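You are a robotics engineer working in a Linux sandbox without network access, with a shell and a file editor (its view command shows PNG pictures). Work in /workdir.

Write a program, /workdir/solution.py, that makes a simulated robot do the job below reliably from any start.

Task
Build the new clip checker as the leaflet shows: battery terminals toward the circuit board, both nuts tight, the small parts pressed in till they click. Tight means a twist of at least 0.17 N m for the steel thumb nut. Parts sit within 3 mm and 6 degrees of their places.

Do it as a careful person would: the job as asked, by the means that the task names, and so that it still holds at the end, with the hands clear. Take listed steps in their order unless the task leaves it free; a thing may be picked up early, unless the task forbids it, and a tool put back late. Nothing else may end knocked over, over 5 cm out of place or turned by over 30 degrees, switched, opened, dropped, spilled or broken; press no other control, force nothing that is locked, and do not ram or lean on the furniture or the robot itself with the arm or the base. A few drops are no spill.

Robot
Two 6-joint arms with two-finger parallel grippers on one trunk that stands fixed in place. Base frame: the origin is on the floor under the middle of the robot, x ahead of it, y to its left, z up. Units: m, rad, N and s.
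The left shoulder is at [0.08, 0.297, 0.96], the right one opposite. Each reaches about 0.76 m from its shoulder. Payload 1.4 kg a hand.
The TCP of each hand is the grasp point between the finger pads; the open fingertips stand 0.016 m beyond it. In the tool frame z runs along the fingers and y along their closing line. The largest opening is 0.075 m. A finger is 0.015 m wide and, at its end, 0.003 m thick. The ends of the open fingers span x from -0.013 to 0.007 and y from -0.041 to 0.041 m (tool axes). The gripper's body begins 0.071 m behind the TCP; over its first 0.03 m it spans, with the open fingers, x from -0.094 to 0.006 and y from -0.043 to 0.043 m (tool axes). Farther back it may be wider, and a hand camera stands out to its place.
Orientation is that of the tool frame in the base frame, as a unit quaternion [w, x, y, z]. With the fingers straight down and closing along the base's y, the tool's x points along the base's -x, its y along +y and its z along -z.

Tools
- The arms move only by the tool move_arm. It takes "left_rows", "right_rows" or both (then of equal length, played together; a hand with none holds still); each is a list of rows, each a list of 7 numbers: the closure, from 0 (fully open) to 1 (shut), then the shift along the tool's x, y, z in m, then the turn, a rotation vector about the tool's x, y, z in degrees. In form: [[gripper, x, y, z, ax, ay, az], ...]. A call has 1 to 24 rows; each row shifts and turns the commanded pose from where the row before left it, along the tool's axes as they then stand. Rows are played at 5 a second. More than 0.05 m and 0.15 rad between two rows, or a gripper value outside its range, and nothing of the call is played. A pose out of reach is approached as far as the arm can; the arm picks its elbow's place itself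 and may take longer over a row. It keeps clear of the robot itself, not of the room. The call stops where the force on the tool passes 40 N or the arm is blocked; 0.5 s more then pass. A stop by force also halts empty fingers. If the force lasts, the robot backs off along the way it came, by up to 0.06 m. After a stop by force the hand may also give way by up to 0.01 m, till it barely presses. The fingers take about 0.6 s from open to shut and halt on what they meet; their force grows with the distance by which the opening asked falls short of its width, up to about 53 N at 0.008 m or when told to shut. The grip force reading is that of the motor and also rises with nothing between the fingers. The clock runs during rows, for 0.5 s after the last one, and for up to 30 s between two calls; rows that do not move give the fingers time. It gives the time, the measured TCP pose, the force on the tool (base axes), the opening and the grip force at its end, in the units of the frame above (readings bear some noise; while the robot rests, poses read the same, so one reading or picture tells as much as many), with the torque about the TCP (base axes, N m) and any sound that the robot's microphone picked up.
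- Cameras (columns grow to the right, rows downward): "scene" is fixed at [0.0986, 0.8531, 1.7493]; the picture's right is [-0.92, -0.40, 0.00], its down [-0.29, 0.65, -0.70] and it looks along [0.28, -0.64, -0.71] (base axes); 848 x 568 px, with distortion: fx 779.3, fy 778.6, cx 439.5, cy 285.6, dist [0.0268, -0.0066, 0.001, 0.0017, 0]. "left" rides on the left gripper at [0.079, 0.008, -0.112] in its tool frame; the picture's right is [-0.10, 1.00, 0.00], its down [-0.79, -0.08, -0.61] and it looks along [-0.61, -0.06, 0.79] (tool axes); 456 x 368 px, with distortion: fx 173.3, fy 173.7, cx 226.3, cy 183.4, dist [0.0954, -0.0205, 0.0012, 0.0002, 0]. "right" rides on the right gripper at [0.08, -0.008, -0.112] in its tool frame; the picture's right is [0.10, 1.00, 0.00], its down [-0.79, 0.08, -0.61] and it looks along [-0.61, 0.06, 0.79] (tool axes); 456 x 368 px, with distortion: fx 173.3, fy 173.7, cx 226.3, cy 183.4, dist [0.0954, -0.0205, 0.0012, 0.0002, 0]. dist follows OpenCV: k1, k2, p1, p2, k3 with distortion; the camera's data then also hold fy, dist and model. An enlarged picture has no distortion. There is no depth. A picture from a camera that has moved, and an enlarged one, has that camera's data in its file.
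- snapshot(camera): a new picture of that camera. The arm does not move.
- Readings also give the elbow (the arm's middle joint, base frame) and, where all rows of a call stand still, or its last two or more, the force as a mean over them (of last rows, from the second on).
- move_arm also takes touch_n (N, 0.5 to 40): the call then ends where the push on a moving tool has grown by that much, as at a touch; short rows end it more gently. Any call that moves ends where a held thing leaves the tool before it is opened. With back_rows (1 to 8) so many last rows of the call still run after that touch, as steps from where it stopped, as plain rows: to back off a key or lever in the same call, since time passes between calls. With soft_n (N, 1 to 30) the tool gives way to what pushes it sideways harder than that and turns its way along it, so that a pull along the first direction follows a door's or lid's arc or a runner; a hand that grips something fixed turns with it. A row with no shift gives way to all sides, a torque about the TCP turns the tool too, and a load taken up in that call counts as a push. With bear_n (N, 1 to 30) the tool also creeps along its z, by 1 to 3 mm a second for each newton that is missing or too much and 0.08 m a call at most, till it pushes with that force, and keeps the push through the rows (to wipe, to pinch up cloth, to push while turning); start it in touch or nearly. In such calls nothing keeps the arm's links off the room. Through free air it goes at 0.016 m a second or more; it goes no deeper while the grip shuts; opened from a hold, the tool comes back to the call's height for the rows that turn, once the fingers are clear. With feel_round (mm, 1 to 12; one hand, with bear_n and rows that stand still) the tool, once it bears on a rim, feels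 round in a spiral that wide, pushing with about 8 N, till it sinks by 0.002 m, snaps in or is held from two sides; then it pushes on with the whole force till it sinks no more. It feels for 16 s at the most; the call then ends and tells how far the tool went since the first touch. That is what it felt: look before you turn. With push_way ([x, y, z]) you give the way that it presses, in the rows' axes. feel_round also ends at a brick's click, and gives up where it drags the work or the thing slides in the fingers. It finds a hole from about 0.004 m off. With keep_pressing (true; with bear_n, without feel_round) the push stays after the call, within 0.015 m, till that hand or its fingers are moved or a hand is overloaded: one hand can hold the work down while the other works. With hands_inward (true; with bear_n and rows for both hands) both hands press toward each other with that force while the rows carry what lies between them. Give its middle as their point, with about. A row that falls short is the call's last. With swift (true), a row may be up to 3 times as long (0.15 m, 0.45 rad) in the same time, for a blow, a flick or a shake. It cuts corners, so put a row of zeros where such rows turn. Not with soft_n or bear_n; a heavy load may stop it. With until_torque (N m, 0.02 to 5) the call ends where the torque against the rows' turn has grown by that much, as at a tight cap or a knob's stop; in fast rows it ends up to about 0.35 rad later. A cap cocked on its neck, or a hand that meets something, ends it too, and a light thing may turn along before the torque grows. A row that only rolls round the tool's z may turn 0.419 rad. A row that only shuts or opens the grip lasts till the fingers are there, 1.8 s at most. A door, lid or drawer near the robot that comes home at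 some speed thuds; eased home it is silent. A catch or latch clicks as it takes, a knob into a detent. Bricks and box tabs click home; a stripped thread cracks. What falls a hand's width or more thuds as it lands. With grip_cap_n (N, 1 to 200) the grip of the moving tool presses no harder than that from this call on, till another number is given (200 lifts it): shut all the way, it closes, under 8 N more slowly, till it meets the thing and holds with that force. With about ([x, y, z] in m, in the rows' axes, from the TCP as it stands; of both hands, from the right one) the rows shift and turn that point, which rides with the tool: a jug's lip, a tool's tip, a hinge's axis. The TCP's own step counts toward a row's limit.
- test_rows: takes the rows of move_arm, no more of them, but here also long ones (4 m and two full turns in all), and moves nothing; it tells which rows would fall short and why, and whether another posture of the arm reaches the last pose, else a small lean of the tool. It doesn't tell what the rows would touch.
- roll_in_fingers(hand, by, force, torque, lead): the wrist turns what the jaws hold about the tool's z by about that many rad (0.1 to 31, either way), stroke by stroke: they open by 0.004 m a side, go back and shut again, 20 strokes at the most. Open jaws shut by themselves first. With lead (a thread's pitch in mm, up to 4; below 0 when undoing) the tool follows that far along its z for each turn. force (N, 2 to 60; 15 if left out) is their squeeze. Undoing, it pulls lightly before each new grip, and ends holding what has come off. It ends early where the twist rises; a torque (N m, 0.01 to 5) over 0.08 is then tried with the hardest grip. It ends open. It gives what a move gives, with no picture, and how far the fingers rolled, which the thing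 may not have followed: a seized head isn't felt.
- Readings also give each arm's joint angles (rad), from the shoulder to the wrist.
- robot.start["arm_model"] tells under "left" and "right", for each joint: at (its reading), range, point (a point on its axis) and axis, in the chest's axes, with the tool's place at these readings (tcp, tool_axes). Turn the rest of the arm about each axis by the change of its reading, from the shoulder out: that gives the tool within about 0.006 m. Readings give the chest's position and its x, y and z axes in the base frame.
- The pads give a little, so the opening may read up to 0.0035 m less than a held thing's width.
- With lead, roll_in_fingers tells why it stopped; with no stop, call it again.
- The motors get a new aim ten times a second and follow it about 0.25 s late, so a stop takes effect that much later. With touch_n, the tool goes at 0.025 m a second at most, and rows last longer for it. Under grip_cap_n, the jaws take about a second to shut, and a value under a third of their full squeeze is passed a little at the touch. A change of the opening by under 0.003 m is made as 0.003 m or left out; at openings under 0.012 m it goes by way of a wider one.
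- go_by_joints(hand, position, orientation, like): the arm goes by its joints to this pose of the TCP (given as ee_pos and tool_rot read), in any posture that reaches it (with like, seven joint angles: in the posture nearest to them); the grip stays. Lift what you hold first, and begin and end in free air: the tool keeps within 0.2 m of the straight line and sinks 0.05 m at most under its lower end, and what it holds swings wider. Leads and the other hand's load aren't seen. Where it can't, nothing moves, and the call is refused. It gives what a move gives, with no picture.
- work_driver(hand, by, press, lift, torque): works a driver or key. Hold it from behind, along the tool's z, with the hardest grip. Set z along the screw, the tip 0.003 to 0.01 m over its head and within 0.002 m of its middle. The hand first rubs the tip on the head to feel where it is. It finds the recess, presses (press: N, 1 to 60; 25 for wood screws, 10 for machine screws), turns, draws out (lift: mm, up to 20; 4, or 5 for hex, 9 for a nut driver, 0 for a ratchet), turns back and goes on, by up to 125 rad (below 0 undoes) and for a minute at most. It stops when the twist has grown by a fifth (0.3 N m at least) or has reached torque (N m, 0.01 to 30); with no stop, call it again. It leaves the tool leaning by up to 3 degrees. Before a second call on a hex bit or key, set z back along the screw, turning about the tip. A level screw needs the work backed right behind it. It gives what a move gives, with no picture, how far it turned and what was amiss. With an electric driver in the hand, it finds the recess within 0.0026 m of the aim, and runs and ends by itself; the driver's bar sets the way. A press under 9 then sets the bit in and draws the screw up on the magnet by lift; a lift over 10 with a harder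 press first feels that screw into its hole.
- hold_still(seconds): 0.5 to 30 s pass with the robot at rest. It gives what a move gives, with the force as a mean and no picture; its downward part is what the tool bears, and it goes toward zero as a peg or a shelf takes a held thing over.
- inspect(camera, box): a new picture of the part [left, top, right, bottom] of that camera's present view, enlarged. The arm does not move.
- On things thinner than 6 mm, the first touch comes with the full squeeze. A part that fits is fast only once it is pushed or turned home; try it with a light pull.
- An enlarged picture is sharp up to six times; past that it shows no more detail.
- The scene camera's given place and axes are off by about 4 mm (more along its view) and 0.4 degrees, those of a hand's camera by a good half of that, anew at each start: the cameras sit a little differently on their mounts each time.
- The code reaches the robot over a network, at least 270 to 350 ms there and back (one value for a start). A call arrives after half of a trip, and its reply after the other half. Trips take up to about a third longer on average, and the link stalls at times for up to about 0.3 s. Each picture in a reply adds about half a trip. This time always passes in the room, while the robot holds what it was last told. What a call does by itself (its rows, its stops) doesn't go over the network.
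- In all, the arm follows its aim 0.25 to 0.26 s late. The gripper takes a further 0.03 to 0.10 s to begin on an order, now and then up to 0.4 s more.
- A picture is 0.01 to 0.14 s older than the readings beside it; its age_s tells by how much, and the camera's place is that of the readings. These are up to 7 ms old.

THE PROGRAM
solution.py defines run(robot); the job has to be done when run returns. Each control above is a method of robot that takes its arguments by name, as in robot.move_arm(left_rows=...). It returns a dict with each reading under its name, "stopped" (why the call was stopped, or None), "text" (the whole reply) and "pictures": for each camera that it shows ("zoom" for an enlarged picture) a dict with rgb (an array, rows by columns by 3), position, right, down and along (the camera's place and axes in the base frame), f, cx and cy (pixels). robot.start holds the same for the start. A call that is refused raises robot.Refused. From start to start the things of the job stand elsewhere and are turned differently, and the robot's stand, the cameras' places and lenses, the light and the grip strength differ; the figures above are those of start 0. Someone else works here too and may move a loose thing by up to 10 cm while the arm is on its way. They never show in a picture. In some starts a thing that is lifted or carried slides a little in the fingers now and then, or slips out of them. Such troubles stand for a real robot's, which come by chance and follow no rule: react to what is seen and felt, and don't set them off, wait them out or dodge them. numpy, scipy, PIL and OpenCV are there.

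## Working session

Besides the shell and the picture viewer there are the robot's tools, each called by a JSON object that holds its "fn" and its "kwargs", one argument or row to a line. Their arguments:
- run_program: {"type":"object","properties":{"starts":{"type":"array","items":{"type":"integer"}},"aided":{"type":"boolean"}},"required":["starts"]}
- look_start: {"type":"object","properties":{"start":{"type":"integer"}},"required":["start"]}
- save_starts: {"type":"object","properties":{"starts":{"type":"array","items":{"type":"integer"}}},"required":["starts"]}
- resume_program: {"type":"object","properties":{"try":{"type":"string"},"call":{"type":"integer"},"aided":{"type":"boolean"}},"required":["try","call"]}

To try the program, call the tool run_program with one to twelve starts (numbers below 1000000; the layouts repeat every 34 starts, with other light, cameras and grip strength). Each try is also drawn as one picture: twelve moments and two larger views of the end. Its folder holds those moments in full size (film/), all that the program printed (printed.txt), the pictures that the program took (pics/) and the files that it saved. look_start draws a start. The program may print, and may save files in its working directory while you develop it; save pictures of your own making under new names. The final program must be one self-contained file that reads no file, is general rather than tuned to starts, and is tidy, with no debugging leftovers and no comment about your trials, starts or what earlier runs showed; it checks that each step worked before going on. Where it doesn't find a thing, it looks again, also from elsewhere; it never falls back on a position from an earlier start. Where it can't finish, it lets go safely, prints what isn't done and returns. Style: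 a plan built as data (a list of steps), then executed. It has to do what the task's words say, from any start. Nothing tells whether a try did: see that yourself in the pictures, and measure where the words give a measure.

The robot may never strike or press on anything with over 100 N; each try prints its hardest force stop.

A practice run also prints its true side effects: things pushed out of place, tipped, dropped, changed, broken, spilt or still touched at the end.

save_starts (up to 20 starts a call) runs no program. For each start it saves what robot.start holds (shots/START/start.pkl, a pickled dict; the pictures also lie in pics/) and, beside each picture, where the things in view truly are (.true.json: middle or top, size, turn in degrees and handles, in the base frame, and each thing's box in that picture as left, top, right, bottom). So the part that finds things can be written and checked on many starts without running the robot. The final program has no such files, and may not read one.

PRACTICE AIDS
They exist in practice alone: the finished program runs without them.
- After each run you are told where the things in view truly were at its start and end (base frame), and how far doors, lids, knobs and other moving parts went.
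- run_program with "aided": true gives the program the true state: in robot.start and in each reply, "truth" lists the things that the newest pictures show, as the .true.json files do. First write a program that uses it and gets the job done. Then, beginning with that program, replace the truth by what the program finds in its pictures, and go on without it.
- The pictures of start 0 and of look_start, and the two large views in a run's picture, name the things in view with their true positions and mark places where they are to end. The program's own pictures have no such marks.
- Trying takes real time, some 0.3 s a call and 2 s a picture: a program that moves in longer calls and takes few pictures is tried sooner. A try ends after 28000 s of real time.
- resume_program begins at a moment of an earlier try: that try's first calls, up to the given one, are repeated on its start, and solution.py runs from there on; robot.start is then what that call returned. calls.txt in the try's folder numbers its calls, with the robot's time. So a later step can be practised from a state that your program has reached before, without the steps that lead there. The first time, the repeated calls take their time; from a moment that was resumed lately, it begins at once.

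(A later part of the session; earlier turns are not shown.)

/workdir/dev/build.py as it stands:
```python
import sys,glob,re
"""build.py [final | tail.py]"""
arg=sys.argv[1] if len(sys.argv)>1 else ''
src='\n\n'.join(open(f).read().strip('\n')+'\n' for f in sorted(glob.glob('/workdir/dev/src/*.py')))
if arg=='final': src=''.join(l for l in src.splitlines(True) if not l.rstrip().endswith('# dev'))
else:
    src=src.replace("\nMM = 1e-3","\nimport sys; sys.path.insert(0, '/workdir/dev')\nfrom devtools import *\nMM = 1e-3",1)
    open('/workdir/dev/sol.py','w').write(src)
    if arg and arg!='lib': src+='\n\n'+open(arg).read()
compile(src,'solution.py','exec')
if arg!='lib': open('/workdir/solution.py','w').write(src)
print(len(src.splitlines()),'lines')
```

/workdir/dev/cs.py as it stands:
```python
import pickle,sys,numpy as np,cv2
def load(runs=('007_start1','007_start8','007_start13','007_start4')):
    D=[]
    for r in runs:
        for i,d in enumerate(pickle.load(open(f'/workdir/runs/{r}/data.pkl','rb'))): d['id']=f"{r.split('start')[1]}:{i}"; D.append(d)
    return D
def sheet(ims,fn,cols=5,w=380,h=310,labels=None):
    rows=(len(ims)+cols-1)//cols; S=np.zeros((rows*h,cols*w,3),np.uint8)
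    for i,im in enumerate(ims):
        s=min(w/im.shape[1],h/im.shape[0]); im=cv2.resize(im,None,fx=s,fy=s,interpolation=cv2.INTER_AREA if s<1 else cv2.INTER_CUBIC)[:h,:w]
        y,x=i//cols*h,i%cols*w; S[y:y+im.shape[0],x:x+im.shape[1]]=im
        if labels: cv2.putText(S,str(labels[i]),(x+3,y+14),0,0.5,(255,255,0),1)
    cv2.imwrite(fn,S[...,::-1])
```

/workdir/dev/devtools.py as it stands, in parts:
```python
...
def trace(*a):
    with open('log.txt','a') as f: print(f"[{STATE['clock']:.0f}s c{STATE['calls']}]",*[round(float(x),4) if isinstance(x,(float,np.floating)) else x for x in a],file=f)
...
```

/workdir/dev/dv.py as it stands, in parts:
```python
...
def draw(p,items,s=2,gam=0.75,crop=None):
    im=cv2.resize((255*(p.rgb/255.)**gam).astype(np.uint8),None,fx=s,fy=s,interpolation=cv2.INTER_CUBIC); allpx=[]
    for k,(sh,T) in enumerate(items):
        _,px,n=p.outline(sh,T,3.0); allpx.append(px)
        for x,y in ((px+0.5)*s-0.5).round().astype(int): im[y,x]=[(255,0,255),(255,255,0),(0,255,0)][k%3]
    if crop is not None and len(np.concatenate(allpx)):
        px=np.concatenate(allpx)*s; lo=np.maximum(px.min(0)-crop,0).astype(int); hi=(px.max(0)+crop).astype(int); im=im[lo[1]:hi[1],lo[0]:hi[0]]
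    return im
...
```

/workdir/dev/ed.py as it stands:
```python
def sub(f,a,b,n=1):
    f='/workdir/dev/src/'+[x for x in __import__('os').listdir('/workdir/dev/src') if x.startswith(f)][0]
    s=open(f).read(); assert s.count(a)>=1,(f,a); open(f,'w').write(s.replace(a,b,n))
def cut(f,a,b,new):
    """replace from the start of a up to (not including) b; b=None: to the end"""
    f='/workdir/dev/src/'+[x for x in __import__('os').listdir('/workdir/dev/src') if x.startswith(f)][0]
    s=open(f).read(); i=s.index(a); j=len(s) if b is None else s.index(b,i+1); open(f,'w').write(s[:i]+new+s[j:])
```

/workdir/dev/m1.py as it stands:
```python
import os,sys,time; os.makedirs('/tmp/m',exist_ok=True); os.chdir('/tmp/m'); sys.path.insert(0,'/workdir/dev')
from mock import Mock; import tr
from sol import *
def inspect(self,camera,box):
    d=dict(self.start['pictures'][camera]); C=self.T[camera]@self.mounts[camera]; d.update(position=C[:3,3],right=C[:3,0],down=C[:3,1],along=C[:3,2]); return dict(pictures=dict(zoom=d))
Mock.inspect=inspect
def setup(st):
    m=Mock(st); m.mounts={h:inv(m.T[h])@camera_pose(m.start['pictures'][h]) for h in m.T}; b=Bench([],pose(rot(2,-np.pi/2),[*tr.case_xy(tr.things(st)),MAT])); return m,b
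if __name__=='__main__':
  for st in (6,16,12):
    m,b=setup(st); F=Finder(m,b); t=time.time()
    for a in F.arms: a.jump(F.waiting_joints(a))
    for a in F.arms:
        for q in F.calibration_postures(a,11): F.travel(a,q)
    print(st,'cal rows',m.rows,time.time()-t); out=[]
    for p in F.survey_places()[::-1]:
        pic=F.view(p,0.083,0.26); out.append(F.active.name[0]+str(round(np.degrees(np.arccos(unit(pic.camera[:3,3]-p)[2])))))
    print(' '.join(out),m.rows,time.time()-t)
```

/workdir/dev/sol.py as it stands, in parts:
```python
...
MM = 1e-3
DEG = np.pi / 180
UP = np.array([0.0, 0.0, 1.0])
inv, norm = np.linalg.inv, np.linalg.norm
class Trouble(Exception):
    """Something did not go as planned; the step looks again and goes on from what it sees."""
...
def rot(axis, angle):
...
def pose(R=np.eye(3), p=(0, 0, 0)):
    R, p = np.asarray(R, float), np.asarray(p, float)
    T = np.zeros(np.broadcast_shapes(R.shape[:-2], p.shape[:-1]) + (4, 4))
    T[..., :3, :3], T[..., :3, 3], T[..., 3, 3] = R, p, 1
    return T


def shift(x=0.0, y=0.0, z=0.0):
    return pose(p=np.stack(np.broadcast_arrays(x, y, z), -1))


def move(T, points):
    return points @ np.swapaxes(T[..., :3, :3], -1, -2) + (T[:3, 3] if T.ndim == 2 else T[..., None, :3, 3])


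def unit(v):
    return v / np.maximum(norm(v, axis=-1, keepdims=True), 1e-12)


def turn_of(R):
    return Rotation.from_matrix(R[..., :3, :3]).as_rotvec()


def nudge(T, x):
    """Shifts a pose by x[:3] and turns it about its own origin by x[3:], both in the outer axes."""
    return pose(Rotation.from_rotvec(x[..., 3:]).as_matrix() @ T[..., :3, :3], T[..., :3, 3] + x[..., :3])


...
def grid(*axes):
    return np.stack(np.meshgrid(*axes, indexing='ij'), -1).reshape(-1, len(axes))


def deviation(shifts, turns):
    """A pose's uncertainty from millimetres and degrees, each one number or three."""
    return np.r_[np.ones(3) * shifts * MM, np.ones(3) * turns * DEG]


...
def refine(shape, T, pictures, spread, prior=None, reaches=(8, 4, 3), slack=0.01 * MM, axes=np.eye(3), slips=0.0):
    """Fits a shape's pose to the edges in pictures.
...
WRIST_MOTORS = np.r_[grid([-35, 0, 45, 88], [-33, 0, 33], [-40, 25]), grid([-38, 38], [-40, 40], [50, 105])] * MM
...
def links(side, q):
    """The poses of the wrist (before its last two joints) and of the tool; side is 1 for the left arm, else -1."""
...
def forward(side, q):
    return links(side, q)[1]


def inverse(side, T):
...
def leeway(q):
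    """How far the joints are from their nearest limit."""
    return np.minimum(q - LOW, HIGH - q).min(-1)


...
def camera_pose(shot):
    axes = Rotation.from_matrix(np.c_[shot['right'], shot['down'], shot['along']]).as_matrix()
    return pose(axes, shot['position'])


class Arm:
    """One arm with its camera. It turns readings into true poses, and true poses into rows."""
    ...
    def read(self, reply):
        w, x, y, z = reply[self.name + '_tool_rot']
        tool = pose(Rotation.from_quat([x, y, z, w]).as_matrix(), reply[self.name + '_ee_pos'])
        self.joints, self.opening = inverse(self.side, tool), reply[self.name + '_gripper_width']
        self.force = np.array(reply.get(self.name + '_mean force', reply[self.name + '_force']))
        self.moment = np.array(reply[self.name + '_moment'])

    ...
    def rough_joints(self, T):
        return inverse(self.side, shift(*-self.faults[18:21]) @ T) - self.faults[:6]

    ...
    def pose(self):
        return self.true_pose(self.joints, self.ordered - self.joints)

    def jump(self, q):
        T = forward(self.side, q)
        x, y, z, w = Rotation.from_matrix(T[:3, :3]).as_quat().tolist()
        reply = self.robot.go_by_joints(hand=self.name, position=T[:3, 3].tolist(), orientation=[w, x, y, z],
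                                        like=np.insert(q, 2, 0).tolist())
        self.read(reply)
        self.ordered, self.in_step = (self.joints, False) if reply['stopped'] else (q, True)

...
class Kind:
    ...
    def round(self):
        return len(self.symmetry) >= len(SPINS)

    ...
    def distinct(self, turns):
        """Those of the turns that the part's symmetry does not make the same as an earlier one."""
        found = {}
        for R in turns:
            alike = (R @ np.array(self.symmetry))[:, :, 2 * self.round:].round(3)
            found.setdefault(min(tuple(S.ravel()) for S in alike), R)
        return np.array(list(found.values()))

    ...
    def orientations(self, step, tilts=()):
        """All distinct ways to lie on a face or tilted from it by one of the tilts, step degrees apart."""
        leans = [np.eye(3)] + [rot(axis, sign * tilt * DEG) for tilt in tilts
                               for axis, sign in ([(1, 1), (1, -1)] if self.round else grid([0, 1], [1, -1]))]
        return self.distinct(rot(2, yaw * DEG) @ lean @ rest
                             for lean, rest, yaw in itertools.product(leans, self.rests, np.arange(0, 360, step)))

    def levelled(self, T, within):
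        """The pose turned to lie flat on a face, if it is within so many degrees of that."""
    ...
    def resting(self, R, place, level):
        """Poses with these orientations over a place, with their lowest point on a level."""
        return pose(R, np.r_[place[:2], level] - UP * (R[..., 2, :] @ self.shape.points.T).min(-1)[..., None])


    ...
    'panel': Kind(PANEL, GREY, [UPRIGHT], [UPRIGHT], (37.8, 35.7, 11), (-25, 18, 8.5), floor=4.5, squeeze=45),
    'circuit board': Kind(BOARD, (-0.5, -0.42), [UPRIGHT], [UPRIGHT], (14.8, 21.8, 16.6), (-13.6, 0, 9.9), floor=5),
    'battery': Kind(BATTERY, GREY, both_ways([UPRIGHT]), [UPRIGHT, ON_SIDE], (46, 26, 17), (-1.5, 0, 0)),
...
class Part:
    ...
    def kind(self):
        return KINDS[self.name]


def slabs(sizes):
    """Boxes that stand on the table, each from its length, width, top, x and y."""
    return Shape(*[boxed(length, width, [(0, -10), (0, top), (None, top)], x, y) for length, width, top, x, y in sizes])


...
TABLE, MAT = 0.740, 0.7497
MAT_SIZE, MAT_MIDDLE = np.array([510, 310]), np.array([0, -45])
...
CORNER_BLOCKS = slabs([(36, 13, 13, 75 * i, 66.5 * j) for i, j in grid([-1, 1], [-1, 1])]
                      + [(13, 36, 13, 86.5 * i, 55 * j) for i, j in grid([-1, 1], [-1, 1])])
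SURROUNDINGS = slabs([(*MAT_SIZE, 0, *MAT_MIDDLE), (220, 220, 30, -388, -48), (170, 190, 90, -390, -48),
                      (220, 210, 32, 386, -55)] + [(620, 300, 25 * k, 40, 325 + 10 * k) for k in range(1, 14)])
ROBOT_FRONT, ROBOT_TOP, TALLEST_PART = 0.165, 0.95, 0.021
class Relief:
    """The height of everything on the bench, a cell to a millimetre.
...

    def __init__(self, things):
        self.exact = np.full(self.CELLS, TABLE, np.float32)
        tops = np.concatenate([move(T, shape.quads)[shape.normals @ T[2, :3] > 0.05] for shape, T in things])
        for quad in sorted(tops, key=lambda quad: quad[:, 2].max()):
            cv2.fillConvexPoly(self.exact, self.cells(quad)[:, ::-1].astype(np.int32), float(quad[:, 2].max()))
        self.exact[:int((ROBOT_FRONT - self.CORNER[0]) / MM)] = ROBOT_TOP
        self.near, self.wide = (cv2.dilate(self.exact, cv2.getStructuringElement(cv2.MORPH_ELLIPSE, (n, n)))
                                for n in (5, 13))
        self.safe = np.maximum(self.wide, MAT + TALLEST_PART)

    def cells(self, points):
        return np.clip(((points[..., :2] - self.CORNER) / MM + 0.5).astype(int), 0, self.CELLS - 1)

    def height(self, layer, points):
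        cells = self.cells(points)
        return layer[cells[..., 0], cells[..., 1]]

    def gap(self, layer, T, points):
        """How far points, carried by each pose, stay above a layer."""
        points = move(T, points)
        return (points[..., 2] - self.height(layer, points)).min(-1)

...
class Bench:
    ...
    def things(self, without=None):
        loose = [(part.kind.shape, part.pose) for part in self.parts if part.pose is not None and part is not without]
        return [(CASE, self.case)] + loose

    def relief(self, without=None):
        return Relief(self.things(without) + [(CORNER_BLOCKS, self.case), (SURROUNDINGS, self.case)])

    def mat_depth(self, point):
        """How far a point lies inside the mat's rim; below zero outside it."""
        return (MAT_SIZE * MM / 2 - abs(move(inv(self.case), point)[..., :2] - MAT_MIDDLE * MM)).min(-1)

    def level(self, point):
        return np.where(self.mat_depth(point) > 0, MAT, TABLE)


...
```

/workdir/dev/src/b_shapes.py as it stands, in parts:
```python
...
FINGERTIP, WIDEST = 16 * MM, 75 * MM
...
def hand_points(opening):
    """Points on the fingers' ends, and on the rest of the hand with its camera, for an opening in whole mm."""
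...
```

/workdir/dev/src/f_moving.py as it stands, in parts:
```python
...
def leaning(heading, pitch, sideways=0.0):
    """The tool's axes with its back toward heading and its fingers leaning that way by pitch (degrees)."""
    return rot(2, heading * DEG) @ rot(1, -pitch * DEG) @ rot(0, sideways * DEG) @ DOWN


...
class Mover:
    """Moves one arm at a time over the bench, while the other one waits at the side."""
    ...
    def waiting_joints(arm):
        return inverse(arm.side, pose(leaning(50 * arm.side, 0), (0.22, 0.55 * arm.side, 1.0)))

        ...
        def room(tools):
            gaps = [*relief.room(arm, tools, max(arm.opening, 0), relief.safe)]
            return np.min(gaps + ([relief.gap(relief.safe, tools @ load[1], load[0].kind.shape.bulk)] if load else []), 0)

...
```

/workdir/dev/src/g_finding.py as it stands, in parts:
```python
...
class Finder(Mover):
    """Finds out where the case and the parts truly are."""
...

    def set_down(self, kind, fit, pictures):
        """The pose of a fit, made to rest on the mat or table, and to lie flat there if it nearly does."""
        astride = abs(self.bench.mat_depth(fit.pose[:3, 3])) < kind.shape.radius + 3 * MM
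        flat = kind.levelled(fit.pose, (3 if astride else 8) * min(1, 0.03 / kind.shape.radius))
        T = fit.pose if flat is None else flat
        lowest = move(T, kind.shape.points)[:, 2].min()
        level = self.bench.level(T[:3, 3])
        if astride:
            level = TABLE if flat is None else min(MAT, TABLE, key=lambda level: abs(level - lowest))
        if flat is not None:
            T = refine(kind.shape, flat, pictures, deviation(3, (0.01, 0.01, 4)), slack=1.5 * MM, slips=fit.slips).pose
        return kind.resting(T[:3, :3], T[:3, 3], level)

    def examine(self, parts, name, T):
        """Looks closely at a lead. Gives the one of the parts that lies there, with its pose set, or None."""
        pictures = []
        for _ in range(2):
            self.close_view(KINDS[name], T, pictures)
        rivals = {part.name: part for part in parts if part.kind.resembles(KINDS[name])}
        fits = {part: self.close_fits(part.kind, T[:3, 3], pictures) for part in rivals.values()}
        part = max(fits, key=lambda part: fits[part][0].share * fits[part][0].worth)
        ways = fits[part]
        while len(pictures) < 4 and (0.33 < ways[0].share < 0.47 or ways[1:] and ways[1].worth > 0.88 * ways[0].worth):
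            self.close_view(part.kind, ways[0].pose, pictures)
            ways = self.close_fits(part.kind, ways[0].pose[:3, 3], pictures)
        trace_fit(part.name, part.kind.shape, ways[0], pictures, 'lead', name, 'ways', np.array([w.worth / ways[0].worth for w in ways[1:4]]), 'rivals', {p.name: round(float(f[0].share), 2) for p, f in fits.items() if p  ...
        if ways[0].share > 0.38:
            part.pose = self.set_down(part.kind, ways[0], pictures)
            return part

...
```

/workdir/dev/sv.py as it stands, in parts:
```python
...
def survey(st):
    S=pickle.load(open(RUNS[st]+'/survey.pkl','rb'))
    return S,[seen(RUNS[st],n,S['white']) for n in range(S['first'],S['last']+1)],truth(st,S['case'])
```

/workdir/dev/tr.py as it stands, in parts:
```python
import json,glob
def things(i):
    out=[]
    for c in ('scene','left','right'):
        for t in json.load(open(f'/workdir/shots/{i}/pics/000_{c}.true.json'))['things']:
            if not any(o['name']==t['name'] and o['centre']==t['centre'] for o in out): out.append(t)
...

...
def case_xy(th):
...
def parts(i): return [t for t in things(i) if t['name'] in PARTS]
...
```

```bash
cd /workdir/dev; python3 - <<'E'
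from ed import *
cut('g_','    def set_down(','    def examine(','''    def set_down(self, kind, fit, pictures):
        """The pose of a fit, made to rest on the mat or table, and to lie flat there if it nearly does."""
        depth = self.bench.mat_depth(fit.pose[:3, 3])
        astride = abs(depth) < kind.shape.radius + 3 * MM
        T = kind.levelled(fit.pose, (3 if astride else 8) * min(1, 0.03 / kind.shape.radius))
        if T is None:
            return kind.resting(fit.pose[:3, :3], fit.pose[:3, 3], TABLE if astride or depth < 0 else MAT)
        T = refine(kind.shape, T, pictures, deviation(3, (0.01, 0.01, 4)), slack=1.5 * MM, slips=fit.slips).pose
        return kind.resting(T[:3, :3], T[:3, 3], MAT if depth > -4 * MM else TABLE)

''')
cut('e_','    def level(self, point):',None,'')
sub('e_',"floor=5)","floor=7)")
cut('e_','    def __init__(self, things):','        self.exact[:int(','''    def __init__(self, things, surroundings=(), clearing=None):
        """clearing is a point round which the surroundings are known to leave the table bare."""
        self.exact = np.full(self.CELLS, TABLE, np.float32)
        self.draw(surroundings)
        if clearing is not None:
            cv2.circle(self.exact, self.cells(clearing)[::-1].tolist(), 32, TABLE, -1)
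        self.draw(things)
''')
sub('e_','''    def cells(self, points):''','''    def draw(self, things):
        tops = [quad for shape, T in things for quad in move(T, shape.quads)[shape.normals @ T[2, :3] > 0.05]]
        for quad in sorted(tops, key=lambda quad: quad[:, 2].max()):
            cv2.fillConvexPoly(self.exact, self.cells(quad)[:, ::-1].astype(np.int32), float(quad[:, 2].max()))

    def cells(self, points):''')
sub('e_','''SURROUNDINGS = slabs([(*MAT_SIZE, 0, *MAT_MIDDLE), (220, 220, 30, -388, -48), (170, 190, 90, -390, -48),
                      (220, 210, 32, 386, -55)] + [(620, 300, 25 * k, 40, 325 + 10 * k) for k in range(1, 14)])''','''MAT_SLAB = slabs([(*MAT_SIZE, 0, *MAT_MIDDLE)])
SURROUNDINGS = slabs([(220, 220, 30, -388, -48), (170, 190, 90, -390, -48), (220, 210, 32, 386, -55)]
                     + [(620, 300, 25 * k, 40, 325 + 10 * k) for k in range(1, 14)])''')
sub('e_','''        return Relief(self.things(without) + [(CORNER_BLOCKS, self.case), (SURROUNDINGS, self.case)])''','''        clearing = None if without is None or without.pose is None else without.pose[:3, 3]
        return Relief(self.things(without) + [(CORNER_BLOCKS, self.case), (MAT_SLAB, self.case)],
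                      [(SURROUNDINGS, self.case)], clearing)''')
E
cat > src/h_grips.py <<'E'
# ---------------------------------------------------------------- Choosing grips

LEANS = np.add.outer([0, 90, 180, 270], [0, 10, 20, 30, 39, 51, 60, 70, 80]).ravel() * DEG
REGRIP, HOVER = 6.0, 35 * MM


@lru_cache(None)
def grips(kind):
    """The ways to take a kind of part: the tool's poses in the part's frame, the widths, and how poor each hold is."""
    size, middle = np.array(kind.grip, float), np.array(kind.grip_at, float)
    found = []
    for axis in [1] if kind.round else range(2 if kind.floor else 3):
        e = np.roll(np.eye(3), -axis, 0)
        half = (size * (0, 0, 1) + (4, 0, 0) if kind.round else size) @ e[1:].T / 2
        face = middle + (grid(*[np.linspace(-1, 1, 25)[1::2]] * 2) * half) @ e[1:]
        turns = [np.c_[np.cross(y, z), y, z] for y in (e[0], -e[0])
                 for z in np.cos(LEANS)[:, None] * e[1] + np.sin(LEANS)[:, None] * e[2]]
        asides = [-3, 0, 3, 6] + [-10, 13] * int(half.max() > 13)
        for R in np.swapaxes(kind.distinct(np.swapaxes(turns, 1, 2), spun=True), 1, 2):
            for aside, depth in grid(asides, np.arange(-5, 8, 2)):
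                tip = middle + R @ (aside, 0, depth)
                x, _, z = ((face - tip) @ R).T
                touch = ((z < -1) & (z > -34) & (x < 5.5) & (x > 0.84 * z - 4.5)).reshape(12, 12)
                touch = (touch & touch.all(1, keepdims=True) if kind.round else touch).ravel()
                area = 4 * half.prod() * touch.mean()
                if area > 10 and (not kind.floor or tip[2] - 6.5 * abs(R[2, 0]) > kind.floor):
                    lever = norm((face[touch].mean(0) - middle) * (1, 1, 0.3))
                    found.append((pose(R, tip * MM - R[:, 2] * FINGERTIP), size[axis] * MM, 40 / area + (lever / 8) ** 2))
    return [np.array(column) for column in zip(*found)]


def way_out(tools):
    """The direction in which the open fingers leave a part: as steeply up as their closing line allows."""
    return unit(UP - tools[..., :3, 1] * tools[..., 2:3, 1])


def effort(arm, relief, tools, width):
    """The cost of gripping or letting go in each of the tool's poses (infinite if it cannot be), and the opening."""
    cost, opening = np.full(len(tools), np.inf), np.full(len(tools), np.nan)
    tips = grid([-5.5 * MM, 6.5 * MM], [-width / 2, width / 2], [FINGERTIP])
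    use = np.nonzero(relief.gap(relief.exact, tools, tips) > 1.5 * MM)[0]
    low, high = (arm.rough_joints(shift(z=z) @ tools[use]) for z in (0, HOVER + 0.01))
    elbow = np.minimum(low[:, 2], high[:, 2])
    free = (np.minimum(leeway(low), leeway(high)) > 0.05) & (elbow > 0.42)
    use, elbow = use[free], elbow[free]
    for chunk in np.array_split(np.arange(len(use)), len(use) // 1000 + 1):
        T = tools[use[chunk]]
        ends, rest = relief.room(arm, T, width, relief.exact)
        strain = (np.maximum(1 - elbow[chunk], 0) / 0.3) ** 2 + 5 * (1 + T[:, 2, 2]) + (T[:, 2, 1] / 0.25) ** 2
        strain += np.maximum(10 * MM - rest, 0) / (5 * MM) + np.where((ends > 1.5 * MM) & (rest > 3 * MM), 0, np.inf)
        left = np.isfinite(strain)
        for spare, layer, fine in ((16, relief.wide, 0), (16, relief.near, 0.7), (8, relief.near, 1.5), (6, relief.exact, 4)):
            clear = np.nonzero(left)[0]
            clear = clear[relief.gap(layer, T[clear], hand_points(round(width / MM) + spare)[0]) > 1.5 * MM]
            cost[use[chunk][clear]], opening[use[chunk][clear]] = strain[clear] + fine, width + spare * MM
            left[clear] = False
    return cost, opening


@dataclass
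class Grip:
    """An arm with the tool's pose in the part's frame, the part's width there, and how far the fingers open."""
    arm: Arm
    seat: np.ndarray
    width: float
    opening: float


class Route:
    """How a part gets to its goal: directly, or by being put down on the mat and taken anew."""

    def __init__(self, arms, bench, part, goal, tilts):
        self.arms, self.bench, self.part, self.kind = arms, bench, part, part.kind
        self.relief = bench.relief(part)
        self.seats, self.widths, self.flaws = grips(self.kind)
        self.goal, self.tilts = goal, tilts

    def variants(self, T, tilts=()):
        """Poses that are as good as T, by symmetry, or nearly so, being tilted a little; and the fine for each."""
        turns = [(rot(axis, sign * tilt * DEG), tilt / 3) for tilt in tilts for axis, sign in grid([0, 1], [1, -1])]
        R, fines = (np.array(column) for column in zip(*[(np.eye(3), 0.0)] + turns))
        R = T[:3, :3] @ np.array(self.kind.symmetry)[:, None]
        return R, fines

E
echo
```

```text
(no output)
```

```bash
cd /workdir/dev; python3 - <<'E'
from ed import *
sub('h_',", spun=True)",")")
sub('h_','''        left = np.isfinite(strain)
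''','''        tip, eye = (T @ (0, 0, 0.008, 1))[:, :3], (T @ arm.eye)[:, :3, 3] + HOVER * UP
        sight = tip + np.linspace(0.1, 0.7, 25)[:, None, None] * (eye - tip)
        strain += 1.5 * (sight[..., 2] < relief.height(relief.exact, sight)).any(0)
        left = np.isfinite(strain)
''')
cut('h_','class Route:',None,'''class Route:
    """How a part gets to its goal, where it may be tilted by one of the tilts: directly, or by way of the mat."""

    def __init__(self, arms, bench, part, goal, tilts):
        self.arms, self.part, self.kind, self.relief = arms, part, part.kind, bench.relief(part)
        self.seats, self.widths, self.flaws = grips(self.kind)
        self.alike = pose(self.kind.symmetry)
        self.goals, self.fines = self.tilted(goal @ self.alike, tilts)
        self.finish = (self.efforts(self.goals, 0.25)[0] + self.fines[:, None, None]).min(0) + self.flaws

    def tilted(self, poses, tilts):
        """The poses, also tilted a little about their lowest points, and a fine for each."""
        turns = [(np.eye(3), 0)] + [(rot(axis, sign * tilt * DEG), tilt / 3) for tilt in tilts
                                    for axis, sign in grid([0, 1], [1, -1])]
        turns, fines = (np.array(column) for column in zip(*turns))
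        R = poses[:, None, :3, :3] @ turns
        before, after = (-(M[..., 2, :] @ self.kind.shape.points.T).min(-1, keepdims=True) for M in (R[:, :1], R))
        lever = (R @ poses[:, None, 2, :3, None])[..., 0] * before
        places = poses[:, None, :3, 3] + lever * (1, 1, 0) + (after - before) * UP
        return pose(R, places).reshape(-1, 4, 4), np.tile(fines, len(poses))

    def efforts(self, poses, skew):
        """Costs and openings by pose, arm and grip; the closing line may slope by the sine skew."""
        costs, openings = np.full((2, len(poses), len(self.arms), len(self.seats)), np.inf, np.float32)
        slope, fall = (poses[:, 2, :3] @ self.seats[:, :3, axis].T for axis in (1, 2))
        for width in np.unique(self.widths):
            p, g = np.nonzero((fall < -0.55) & (abs(slope) < skew) & (self.widths == width))
            for a, arm in enumerate(self.arms):
                costs[p, a, g], openings[p, a, g] = effort(arm, self.relief, poses[p] @ self.seats[g], width)
        return costs, openings

    @cached_property
    def stages(self):
        """Poses on the mat to put the part down in, the cost of going on from each, and of going there by each grip."""
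        kind, relief, poses = self.kind, self.relief, []
        turns = kind.orientations(20)
        upright = [(R @ self.alike[:, :3, :3])[..., 2, 2].max(-1) for R in (turns[:, None], self.part.pose[:3, :3])]
        turns = turns[upright[0] > min(upright[1], 0.9) - 0.8]
        room = cv2.distanceTransform((abs(relief.exact - MAT) < 0.1 * MM).astype(np.uint8), cv2.DIST_L2, 3)
        for _ in range(7):
            cell = np.array(np.unravel_index(np.argmax(room), room.shape))
            if room[tuple(cell)] > 25:
                poses += list(kind.resting(turns, relief.CORNER + cell * MM, MAT))
            cv2.circle(room, cell[::-1].tolist(), 70, 0, -1)
        poses = np.array(poses).reshape(-1, 4, 4)
        poses = poses[relief.gap(relief.wide, poses, kind.shape.bulk) > -1 * MM]
        costs = self.efforts((poses[:, None] @ self.alike).reshape(-1, 4, 4), 0.1)[0]
        costs = costs.reshape(len(poses), len(self.alike), *self.finish.shape).min(1)
        onward = self.finish
        for _ in range(4):
            values = (costs + onward).min((1, 2)) + REGRIP
            onward = np.minimum(self.finish, (costs + values[:, None, None]).min(0, initial=np.inf) + self.flaws)
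        return poses, values, onward

    def take(self, barred=()):
        """The best grip for the part as it lies; a part that is not round may have to swivel into it."""
        T = self.part.pose
        if self.kind.round:
            T = T @ pose(rot(2, np.arctan2(T[2, 1], T[2, 0])))
        swivels = np.repeat([0] if self.kind.round else [0, -15, 15], len(self.alike))
        poses = nudge(T, np.outer(swivels * DEG, np.r_[0, 0, 0, UP])) @ np.resize(self.alike, (len(swivels), 4, 4))
        costs, openings = self.efforts(poses, 0.55)
        costs += abs(swivels)[:, None, None] / 4
        onward = self.finish if (costs + self.finish).min() < 2 * REGRIP else self.stages[2]
        p, a, g = np.unravel_index(np.argmin(costs + onward), costs.shape)
        self.cost = (costs + onward)[p, a, g]  # dev
        self.parts = np.array([costs[p, a, g], self.flaws[g], self.finish[a, g] - self.flaws[g], swivels[p]])  # dev
        if np.isinf((costs + onward)[p, a, g]):
            raise Trouble(f'there is no way to bring the {self.part.name} to its place')
        self.direct = self.finish[a, g] <= onward[a, g]
        return Grip(self.arms[a], inv(self.part.pose) @ poses[p] @ self.seats[g], self.widths[g], float(openings[p, a, g]))

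    def give(self, grip):
        """Where to put the part that is truly held so: its pose, whether that is the goal, and the opening."""
        def best(poses, fines):
            tools = poses @ grip.seat
            use = np.nonzero((tools[:, 2, 2] < -0.5) & (abs(tools[:, 2, 1]) < 0.3))[0]
            costs, openings = effort(grip.arm, self.relief, tools[use], grip.width)
            k = np.argmin(np.r_[costs + fines[use], np.inf])
            return (costs[k] + fines[use[k]], poses[use[k]], openings[k]) if len(use) else (np.inf, None, None)

        cost, T, opening = best(self.goals, self.fines)
        if np.isfinite(cost) and (self.direct or cost < REGRIP):
            return T, True, opening
        stages, values, _ = self.stages
        poses, fines = self.tilted((stages[:, None] @ self.alike).reshape(-1, 4, 4), (6, 12))
        cost, T, opening = best(poses, fines + np.repeat(np.minimum(values, 100), len(poses) // max(len(stages), 1)))
        if np.isinf(cost):
            raise Trouble(f'there is no room to put the {self.part.name} down')
        return T, False, opening
''')
E
cat > src/i_plan.py <<'E'
# ---------------------------------------------------------------- The plan

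@dataclass(frozen=True)
class Step:
    """Brings a part to a place on its host (mm: x, y and the height of its foot) and fixes it there in some way.

    depth is how far the part goes down after its foot has reached the rim or the pegs that guide it.
    """
    part: str
    host: str
    place: tuple
    depth: float
    fixing: str


PLAN = [
    Step('battery', 'case', (-35, -26, 3), 3, 'lay'),
    Step('ballast', 'case', (-35, 26, 3), 3, 'lay'),
    Step('circuit board', 'case', (31, 0, 9), 9, 'lay'),
    Step('buzzer', 'circuit board', (14, -14.1, 1.6), 5, 'press'),
    Step('relay', 'circuit board', (14, 21, 1.6), 5, 'press'),
    Step('panel', 'case', (0, 0, 37), 16, 'lay'),
    Step('nut', 'case', (-70, 12, 40), 13, 'screw'),
    Step('nut', 'case', (70, 12, 40), 13, 'screw'),
    Step('key top', 'panel', (19, -43, 3), 5, 'press'),
    Step('rocker', 'panel', (-35, -37, 3), 5, 'press'),
    Step('nest', 'panel', (-25, 18, 3), 11, 'press'),
    Step('red lens', 'panel', (22, -16, 3), 5, 'press'),
    Step('green lens', 'panel', (22, 12, 3), 5, 'press'),
    Step('orange lens', 'panel', (22, 40, 3), 5, 'press'),
]
E
python3 build.py lib
cat > t31.py <<'E'
# planner on saved surveys
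from m1 import *
import pickle,glob
def play(st,bench,F,verbose=True):
    out=[]; t0=time.time(); hosts={'case':bench.case}; moves=0
    for step in PLAN:
        part=[p for p in bench.parts if p.name==step.part and not p.fitted][0]; kind=part.kind
        goal=hosts[step.host]@shift(*np.array(step.place)*MM)@shift(z=-kind.shape.low[2]); s=step.part[:3]
        if part.pose is not None:
          for k in range(5):
            try:
                r=Route(F.arms,bench,part,shift(z=0.012*(step.fixing=='screw'))@goal,(4,8) if step.fixing=='lay' and step.depth<4 else (3,)); g=r.take(); l0=np.degrees(np.arccos(-(part.pose@g.seat)[2,2]))
                T,final,o=r.give(g); moves+=1
            except Trouble as e: s+=' FAIL '+str(e)[:16]; break
            l1=np.degrees(np.arccos(-(T@g.seat)[2,2]))
            s+=f" {g.arm.name[0]}{r.cost:.0f}({l0:.0f}>{l1:.0f}{'s' if r.parts[3] else ''}{'t' if final and T[2,2]<0.9999 and T[2,2]>-0.9999 else ''})"; part.pose=T
            if final: break
        part.pose=goal; part.fitted=True; hosts[part.name]=goal; out.append(s)
    print(st,f'{time.time()-t0:.0f}s {moves}',' | '.join(out),flush=True)
if __name__=='__main__':
  for st in map(int,sys.argv[1:]):
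    S=pickle.load(open(f'/workdir/runs/016_start{st}/survey.pkl','rb')); m,b=setup(st); b.case=S['case']; b.parts=[Part(n,T) for n,T in S['parts']]; F=Finder(m,b)
    for a in F.arms: a.faults,a.eye=S['arms'][a.name]
    play(st,b,F)
E
export OMP_NUM_THREADS=1 OPENBLAS_NUM_THREADS=1; (python3 t31.py 8 6 > /tmp/a.txt 2>&1 &  python3 t31.py 16 17 19 > /tmp/b.txt 2>&1; wait); cat /tmp/a.txt /tmp/b.txt
```

```text
1394 lines
8 12s 18 bat l1(0>0) | bal l7(16>22t) | cir l1(20>20) | buz r22(20>20) l13(39>51) l2(0>0) | rel l1(10>10) | pan l0(0>0) | nut l1(0>0) | nut l25(10>10) l17(39>51) l4(39>51) | key l3(0>0) | roc l1(4>10) | nes l2(20>20) | red | gre r27(39>39) l14(39>51) l2(0>0) | ora FAIL there is no room
6 7s 17 bat l4(30>26t) | bal FAIL there is no way  | cir FAIL there is no way  | buz r5(30>30) | rel r13(20>20) l5(30>30t) | pan l10(30>30) l2(30>30) | nut l6(17>51) | nut r4(30>30) | key l2(10>10) | roc r6(51>51) | nes l3(30>30) | red l15(51>39) l4(30>30) | gre l16(39>51) l4(30>30) | ora l19(39>51) l6(30>30)
16 9s 11 bat r1(10>10) | bal r3(20>20) | cir r0(0>0) | buz r2(0>0) | rel r12(39>48t) | pan l1(10>10) | nut l13(21>20) l4(39>51) | nut l2(20>20) | key l2(10>10) | roc FAIL there is no way  | nes r1(10>10) | red FAIL there is no way  | gre FAIL there is no way  | ora FAIL there is no way 
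17 13s 18 bat r4(20>20t) | bal l7(26>20t) | cir r1(20>20) | buz l2(10>10) | rel l12(10>10) l5(39>48t) | pan l2(1>0) | nut l2(20>20) | nut r1(10>10) | key l13(0>1) r6(51>39) | roc r2(30>30) | nes l2(9>20) | red r15(39>51) r3(10>10) | gre l22(0>2) l15(39>51) l4(10>10) | ora FAIL there is no room
19 13s 15 bat r16(30>41s) l2(10>10) | bal r12(39>43t) | cir r2(30>30) | buz r3(20>20) | rel l4(20>20t) | pan l10(20>23st) | nut l1(10>10) | nut r3(10>20) | key r2(10>10) | roc l11(0>0) r4(39>51) | nes l1(20>20) | red FAIL there is no room | gre FAIL there is no way  | ora l16(39>51) r5(30>30)
```

```bash
cd /workdir/dev; python3 - <<'E'
from ed import *
sub('h_','''        return Grip(self.arms[a], inv(self.part.pose) @ poses[p] @ self.seats[g], self.widths[g], float(openings[p, a, g]))''','''        self.part.pose = T @ self.alike[p % len(self.alike)]
        seat = inv(self.part.pose) @ poses[p] @ self.seats[g]
        return Grip(self.arms[a], seat, self.widths[g], float(openings[p, a, g]))''')
s=open('t31.py').read()
s=s.replace("s+=' FAIL '+str(e)[:16]; break","""
                s+=' FAIL '+str(e)[9:16]+f' fin {np.isfinite(r.finish).sum((1,))} now {np.isfinite(r.efforts(part.pose@r.alike,0.55)[0]).sum((0,2))} val {np.isfinite(r.stages[1]).sum()}/{len(r.stages[1])} at {(part.pose[:3,3]*1e3).round()} z {part.pose[:3,2].round(2)}'; break""")
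s=s.replace("' | '.join(out)","' | '.join(o for o in out if 'FAIL' in o or verbose)").replace("play(st,b,F)","play(st,b,F,False)")
open('t31.py','w').write(s)
E
python3 build.py lib; export OMP_NUM_THREADS=1 OPENBLAS_NUM_THREADS=1; (python3 t31.py 8 6 > /tmp/a.txt 2>&1 &  python3 t31.py 16 17 19 > /tmp/b.txt 2>&1; wait); cat /tmp/a.txt /tmp/b.txt
```

```text
1396 lines
8 13s 21 
6 7s 17 bal FAIL no way  fin [43  0] now [9 0] val 63/63 at [679. 102. 754.] z [ 0.31 -0.    0.95] | cir FAIL no way  fin [82 10] now [0 0] val 94/94 at [692. -12. 746.] z [ 0.14 -0.    0.99]
16 9s 11 roc FAIL no way  fin [130 130] now [0 0] val 63/63 at [ 206. -239.  752.] z [-0.56  0.    0.83] | red FAIL no way  fin [23 24] now [11 19] val 7/133 at [332. -59. 757.] z [ 0.19 -0.98  0.  ] | gre FAIL no way  fin [21 24] now [1 5] val 7/133 at [229. -68. 757.] z [ 0.84 -0.54 -0.  ] | ora FAIL no way  fin [21 25] now [ 9 25] val 7/133 at [226.   3. 757.] z [-0.21 -0.98  0.  ]
17 15s 21 
19 13s 18 gre FAIL no way  fin [10 11] now [0 0] val 133/133 at [ 648. -107.  747.] z [ 0.22 -0.98  0.  ]
```

```bash
cd /workdir/dev; python3 - <<'E'
import tr,numpy as np
R=[]
for st in range(20):
    c=tr.case_xy(tr.things(st))
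    for t in tr.parts(st):
        p=np.array(t['centre']); r=[np.hypot(p[0]-0.06,p[1]-s*0.3) for s in (1,-1)]
        R.append((min(r),st,t['name'],p.round(3),round((p[0]-c[0])*1e3),t.get('tilt',0),t.get('turn')))
R.sort(key=lambda a:-a[0])
for r in R[:16]: print(f'{r[0]:.3f}',*r[1:])
print()
R.sort(key=lambda a:a[3][0])
for r in R[:12]: print(f'{r[0]:.3f}',*r[1:])
print(len(R)); print(tr.parts(6)[2])
E
```

```text
0.688 6 circuit board [ 0.683 -0.007  0.757] 126 8 None
0.648 5 circuit board [ 0.679 -0.107  0.757] 122 9 None
0.648 5 orange lamp lens [0.644 0.02  0.757] 87 90 None
0.644 9 circuit board [ 0.634 -0.007  0.756] 127 8 None
0.639 6 ballast block [0.669 0.106 0.756] 112 18 None
0.632 19 ballast block [ 0.623 -0.013  0.755] 116 16 None
0.627 12 ballast block [ 0.627 -0.033  0.755] 120 14 None
0.603 0 ballast block [ 0.632 -0.11   0.753] 125 13 None
0.602 0 test key top [0.595 0.023 0.758] 88 0 None
0.598 19 green lamp lens [ 0.627 -0.11   0.747] 120 90 None
0.591 19 block battery [ 0.635 -0.165  0.753] 128 13 None
0.589 0 buzzer [0.611 0.091 0.758] 104 0 None
0.587 14 steel thumb nut [0.595 0.058 0.757] 88 0 None
0.581 1 circuit board [ 0.578 -0.037  0.757] 121 9 None
0.581 8 green lamp lens [0.586 0.054 0.747] 129 90 None
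0.581 15 green lamp lens [ 0.586 -0.054  0.749] 129 0 None

0.299 13 buzzer [ 0.191 -0.031  0.748] -216 0 None
0.164 7 orange lamp lens [ 0.191 -0.202  0.747] -216 90 None
0.152 7 steel thumb nut [0.192 0.225 0.747] -215 0 None
0.178 4 plug-in relay [0.193 0.181 0.749] -214 0 None
0.244 10 orange lamp lens [ 0.196 -0.098  0.747] -211 92 None
0.150 4 green lamp lens [0.197 0.24  0.749] -210 180 None
0.154 16 rocker unit [ 0.2   -0.236  0.754] -207 35 None
0.202 7 steel thumb nut [0.213 0.168 0.757] -194 0 None
0.330 16 orange lamp lens [0.214 0.008 0.757] -193 90 None
0.284 16 green lamp lens [ 0.219 -0.065  0.757] -188 90 None
0.226 4 buzzer [ 0.221 -0.142  0.758] -186 0 None
0.213 13 green lamp lens [0.222 0.162 0.757] -185 90 None
280
{'name': 'circuit board', 'centre': [0.683, -0.007, 0.757], 'size': [0.056, 0.088, 0.019], 'yaw': 109.0, 'tilt': 8, 'foot_top_z': [0.74, 0.773], 'box': [582, 365, 661, 417]}
```

```bash
cd /workdir/dev; python3 - <<'E'
import cv2,numpy as np,pickle
ims=[pickle.load(open(f'/workdir/shots/{s}/start.pkl','rb'))['pictures']['scene']['rgb'] for s in (16,7)]
cv2.imwrite('v.png',np.hstack(ims)[...,::-1])
E
```

```text
(no output)
```

View /workdir/dev/v.png

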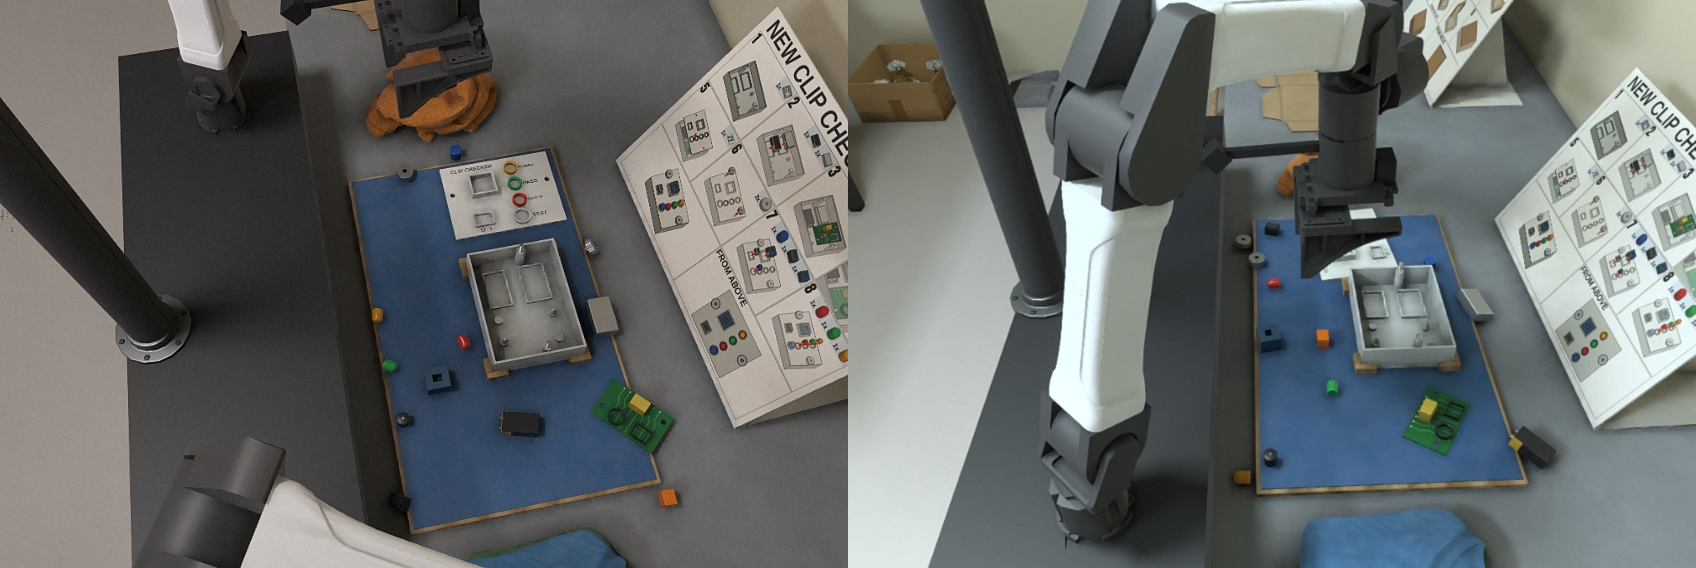

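```bash
cd /workdir/dev; cat > x_probe.py <<'E'
def run(robot):
    arms=[Arm(robot,n) for n in ('left','right')]
    for a in arms: a.jump(Mover.waiting_joints(a))
    shown=set()
    def test(a,T):
        S=inv(forward(a.side,a.ordered))@T
        r=robot.test_rows(**{a.name+'_rows':[[0.5,*S[:3,3].tolist(),*(turn_of(S)/DEG).tolist()]]})
        t=r['text']; key=''.join(c for c in t if not c.isdigit())[:150]
        if key not in shown: shown.add(key); trace('   ',t[:400].replace('\n',' / '))
        return 'short' in t.split('\n')[0] or 'short' in t[:200]
    R=arms[1]
    for y,head,pitch,side in ((-0.2,0,0,0),(-0.2,90,0,0),(-0.2,-60,0,0),(-0.2,0,-20,0),(-0.2,0,-39,0),(0.0,90,0,0),(0.0,170,0,0),(0.0,0,0,0),(-0.2,90,0,15),(-0.2,90,0,-15)):
        A=leaning(head,pitch,side); T=pose(A,(0.34,y,0.84))
        if leeway(inverse(-1,T))<0.02: trace('skip',y,head); continue
        R.jump(inverse(-1,T)); out=[]
        for x in np.arange(0.29,0.165,-0.01):
            T=pose(A,(x,y,0.765)); pts=move(T,np.concatenate(hand_points(38))); W=move(links(-1,inverse(-1,T))[0],WRIST_MOTORS)
            out.append(f"{x:.2f}{'X' if test(R,T) else '.'}{'L' if leeway(inverse(-1,T))<0 else ''}({pts[:,0].min()*1e3:.0f},{W[:,0].min()*1e3:.0f})")
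        trace(y,head,pitch,side,' '.join(out))
E
python3 build.py x_probe.py
python3 - <<'E'
from sv import *
for st,pts in ((16,[(291,32),(330,250),(369,470)]),):
    p=pickle.load(open(f'/workdir/shots/{st}/start.pkl','rb'))['pictures']['scene']; C=camera_pose(p); print(C[:3,3])
    im=(255*(p['rgb']/255.)**0.5).astype(np.uint8).copy(); K=np.array([[p['f'],0,p['cx']],[0,p['fy'],p['cy']],[0,0,1]])
    for (x,z),c in (((0.15,0.92),(255,0,0)),((0.15,0.88),(0,255,0)),((0.15,0.74),(0,0,255))):
        P=move(inv(C),np.array([(x,y,z) for y in np.arange(-0.4,0.45,0.02)])); px=cv2.projectPoints(P,np.zeros(3),np.zeros(3),K,np.array(p['dist']))[0][:,0]
        for u in px: cv2.circle(im,tuple(u.round().astype(int).tolist()),1,c,-1)
    cv2.imwrite('/workdir/dev/v.png',cv2.resize(im[:,100:500],None,fx=2,fy=2)[...,::-1])
E
```

```text
1417 lines
[ 0.22 -0.42  1.72]
```

{"fn": "run_program", "kwargs": {
  "starts": [16]
}}

```text
start 16: the program ran to its end; ended at 48 s after 114 calls; force stops 0; side effects: none; picture: runs/017_start16/film.png
truly, at the start (base frame, m): ballast block middle [0.506, -0.053, 0.758], turned -91.0 degrees; block battery middle [0.363, -0.173, 0.758], turned 164.0 degrees; circuit board middle [0.506, -0.188, 0.759], turned -138.0 degrees; checker panel middle [0.422, 0.163, 0.757], turned 0.0 degrees; plug-in relay middle [0.517, -0.294, 0.749], turned -3.0 degrees; buzzer middle [0.223, -0.139, 0.758], turned 11.0 degrees; test nest middle [0.275, -0.098, 0.761], turned -179.0 degrees; rocker unit middle [0.2, -0.236, 0.754], turned -38.0 degrees; test key top middle [0.373, 0.251, 0.748], turned 14.0 degrees; orange lamp lens middle [0.214, 0.008, 0.757], turned 169.0 degrees; green lamp lens middle [0.219, -0.065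, 0.757], turned -123.0 degrees; red lamp lens middle [0.32, -0.052, 0.757], turned -168.0 degrees; steel thumb nut middle [0.291, 0.224, 0.757], turned 41.0 degrees; steel thumb nut middle [0.524, 0.056, 0.75], turned -105.0 degrees; folded blue t-shirt middle [0.347, -0.399, 0.77], turned -89.0 degrees; folded green t-shirt middle [0.353, -0.393, 0.75], turned -91.0 degrees
truly, at the end (base frame, m): ballast block middle [0.506, -0.053, 0.758], turned -91.0 degrees; block battery middle [0.363, -0.173, 0.758], turned 164.0 degrees; circuit board middle [0.506, -0.188, 0.759], turned -138.0 degrees; checker panel middle [0.422, 0.163, 0.757], turned 0.0 degrees; plug-in relay middle [0.517, -0.294, 0.749], turned -3.0 degrees; buzzer middle [0.223, -0.139, 0.758], turned 11.0 degrees; test nest middle [0.275, -0.098, 0.761], turned -179.0 degrees; rocker unit middle [0.2, -0.236, 0.754], turned -38.0 degrees; test key top middle [0.373, 0.251, 0.748], turned 14.0 degrees; orange lamp lens middle [0.214, 0.008, 0.757], turned 169.0 degrees; green lamp lens middle [0.219, -0.065, 0.757], turned -123.0 degrees; red lamp lens middle [0.32, -0.052, 0.757], turned -168.0 degrees; steel thumb nut middle [0.291, 0.224, 0.757], turned 41.0 degrees; steel thumb nut middle [0.524, 0.056, 0.75], turned -105.0 degrees; assembly board middle [0.362, -0.02, 0.751], turned -90.0 degrees; checker case middle [0.407, -0.02, 0.777], turned -90.0 degrees
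truly, parts that move: sample box right lid wing turns from 90 (shut) to 0 (open) degrees: 0 at the start, 0 to 0 on the way, 0 at the end; sample box lid flap turns from 90 (shut) to 0 (open) degrees: 0 at the start, 0 to 0 on the way, 0 at the end
```

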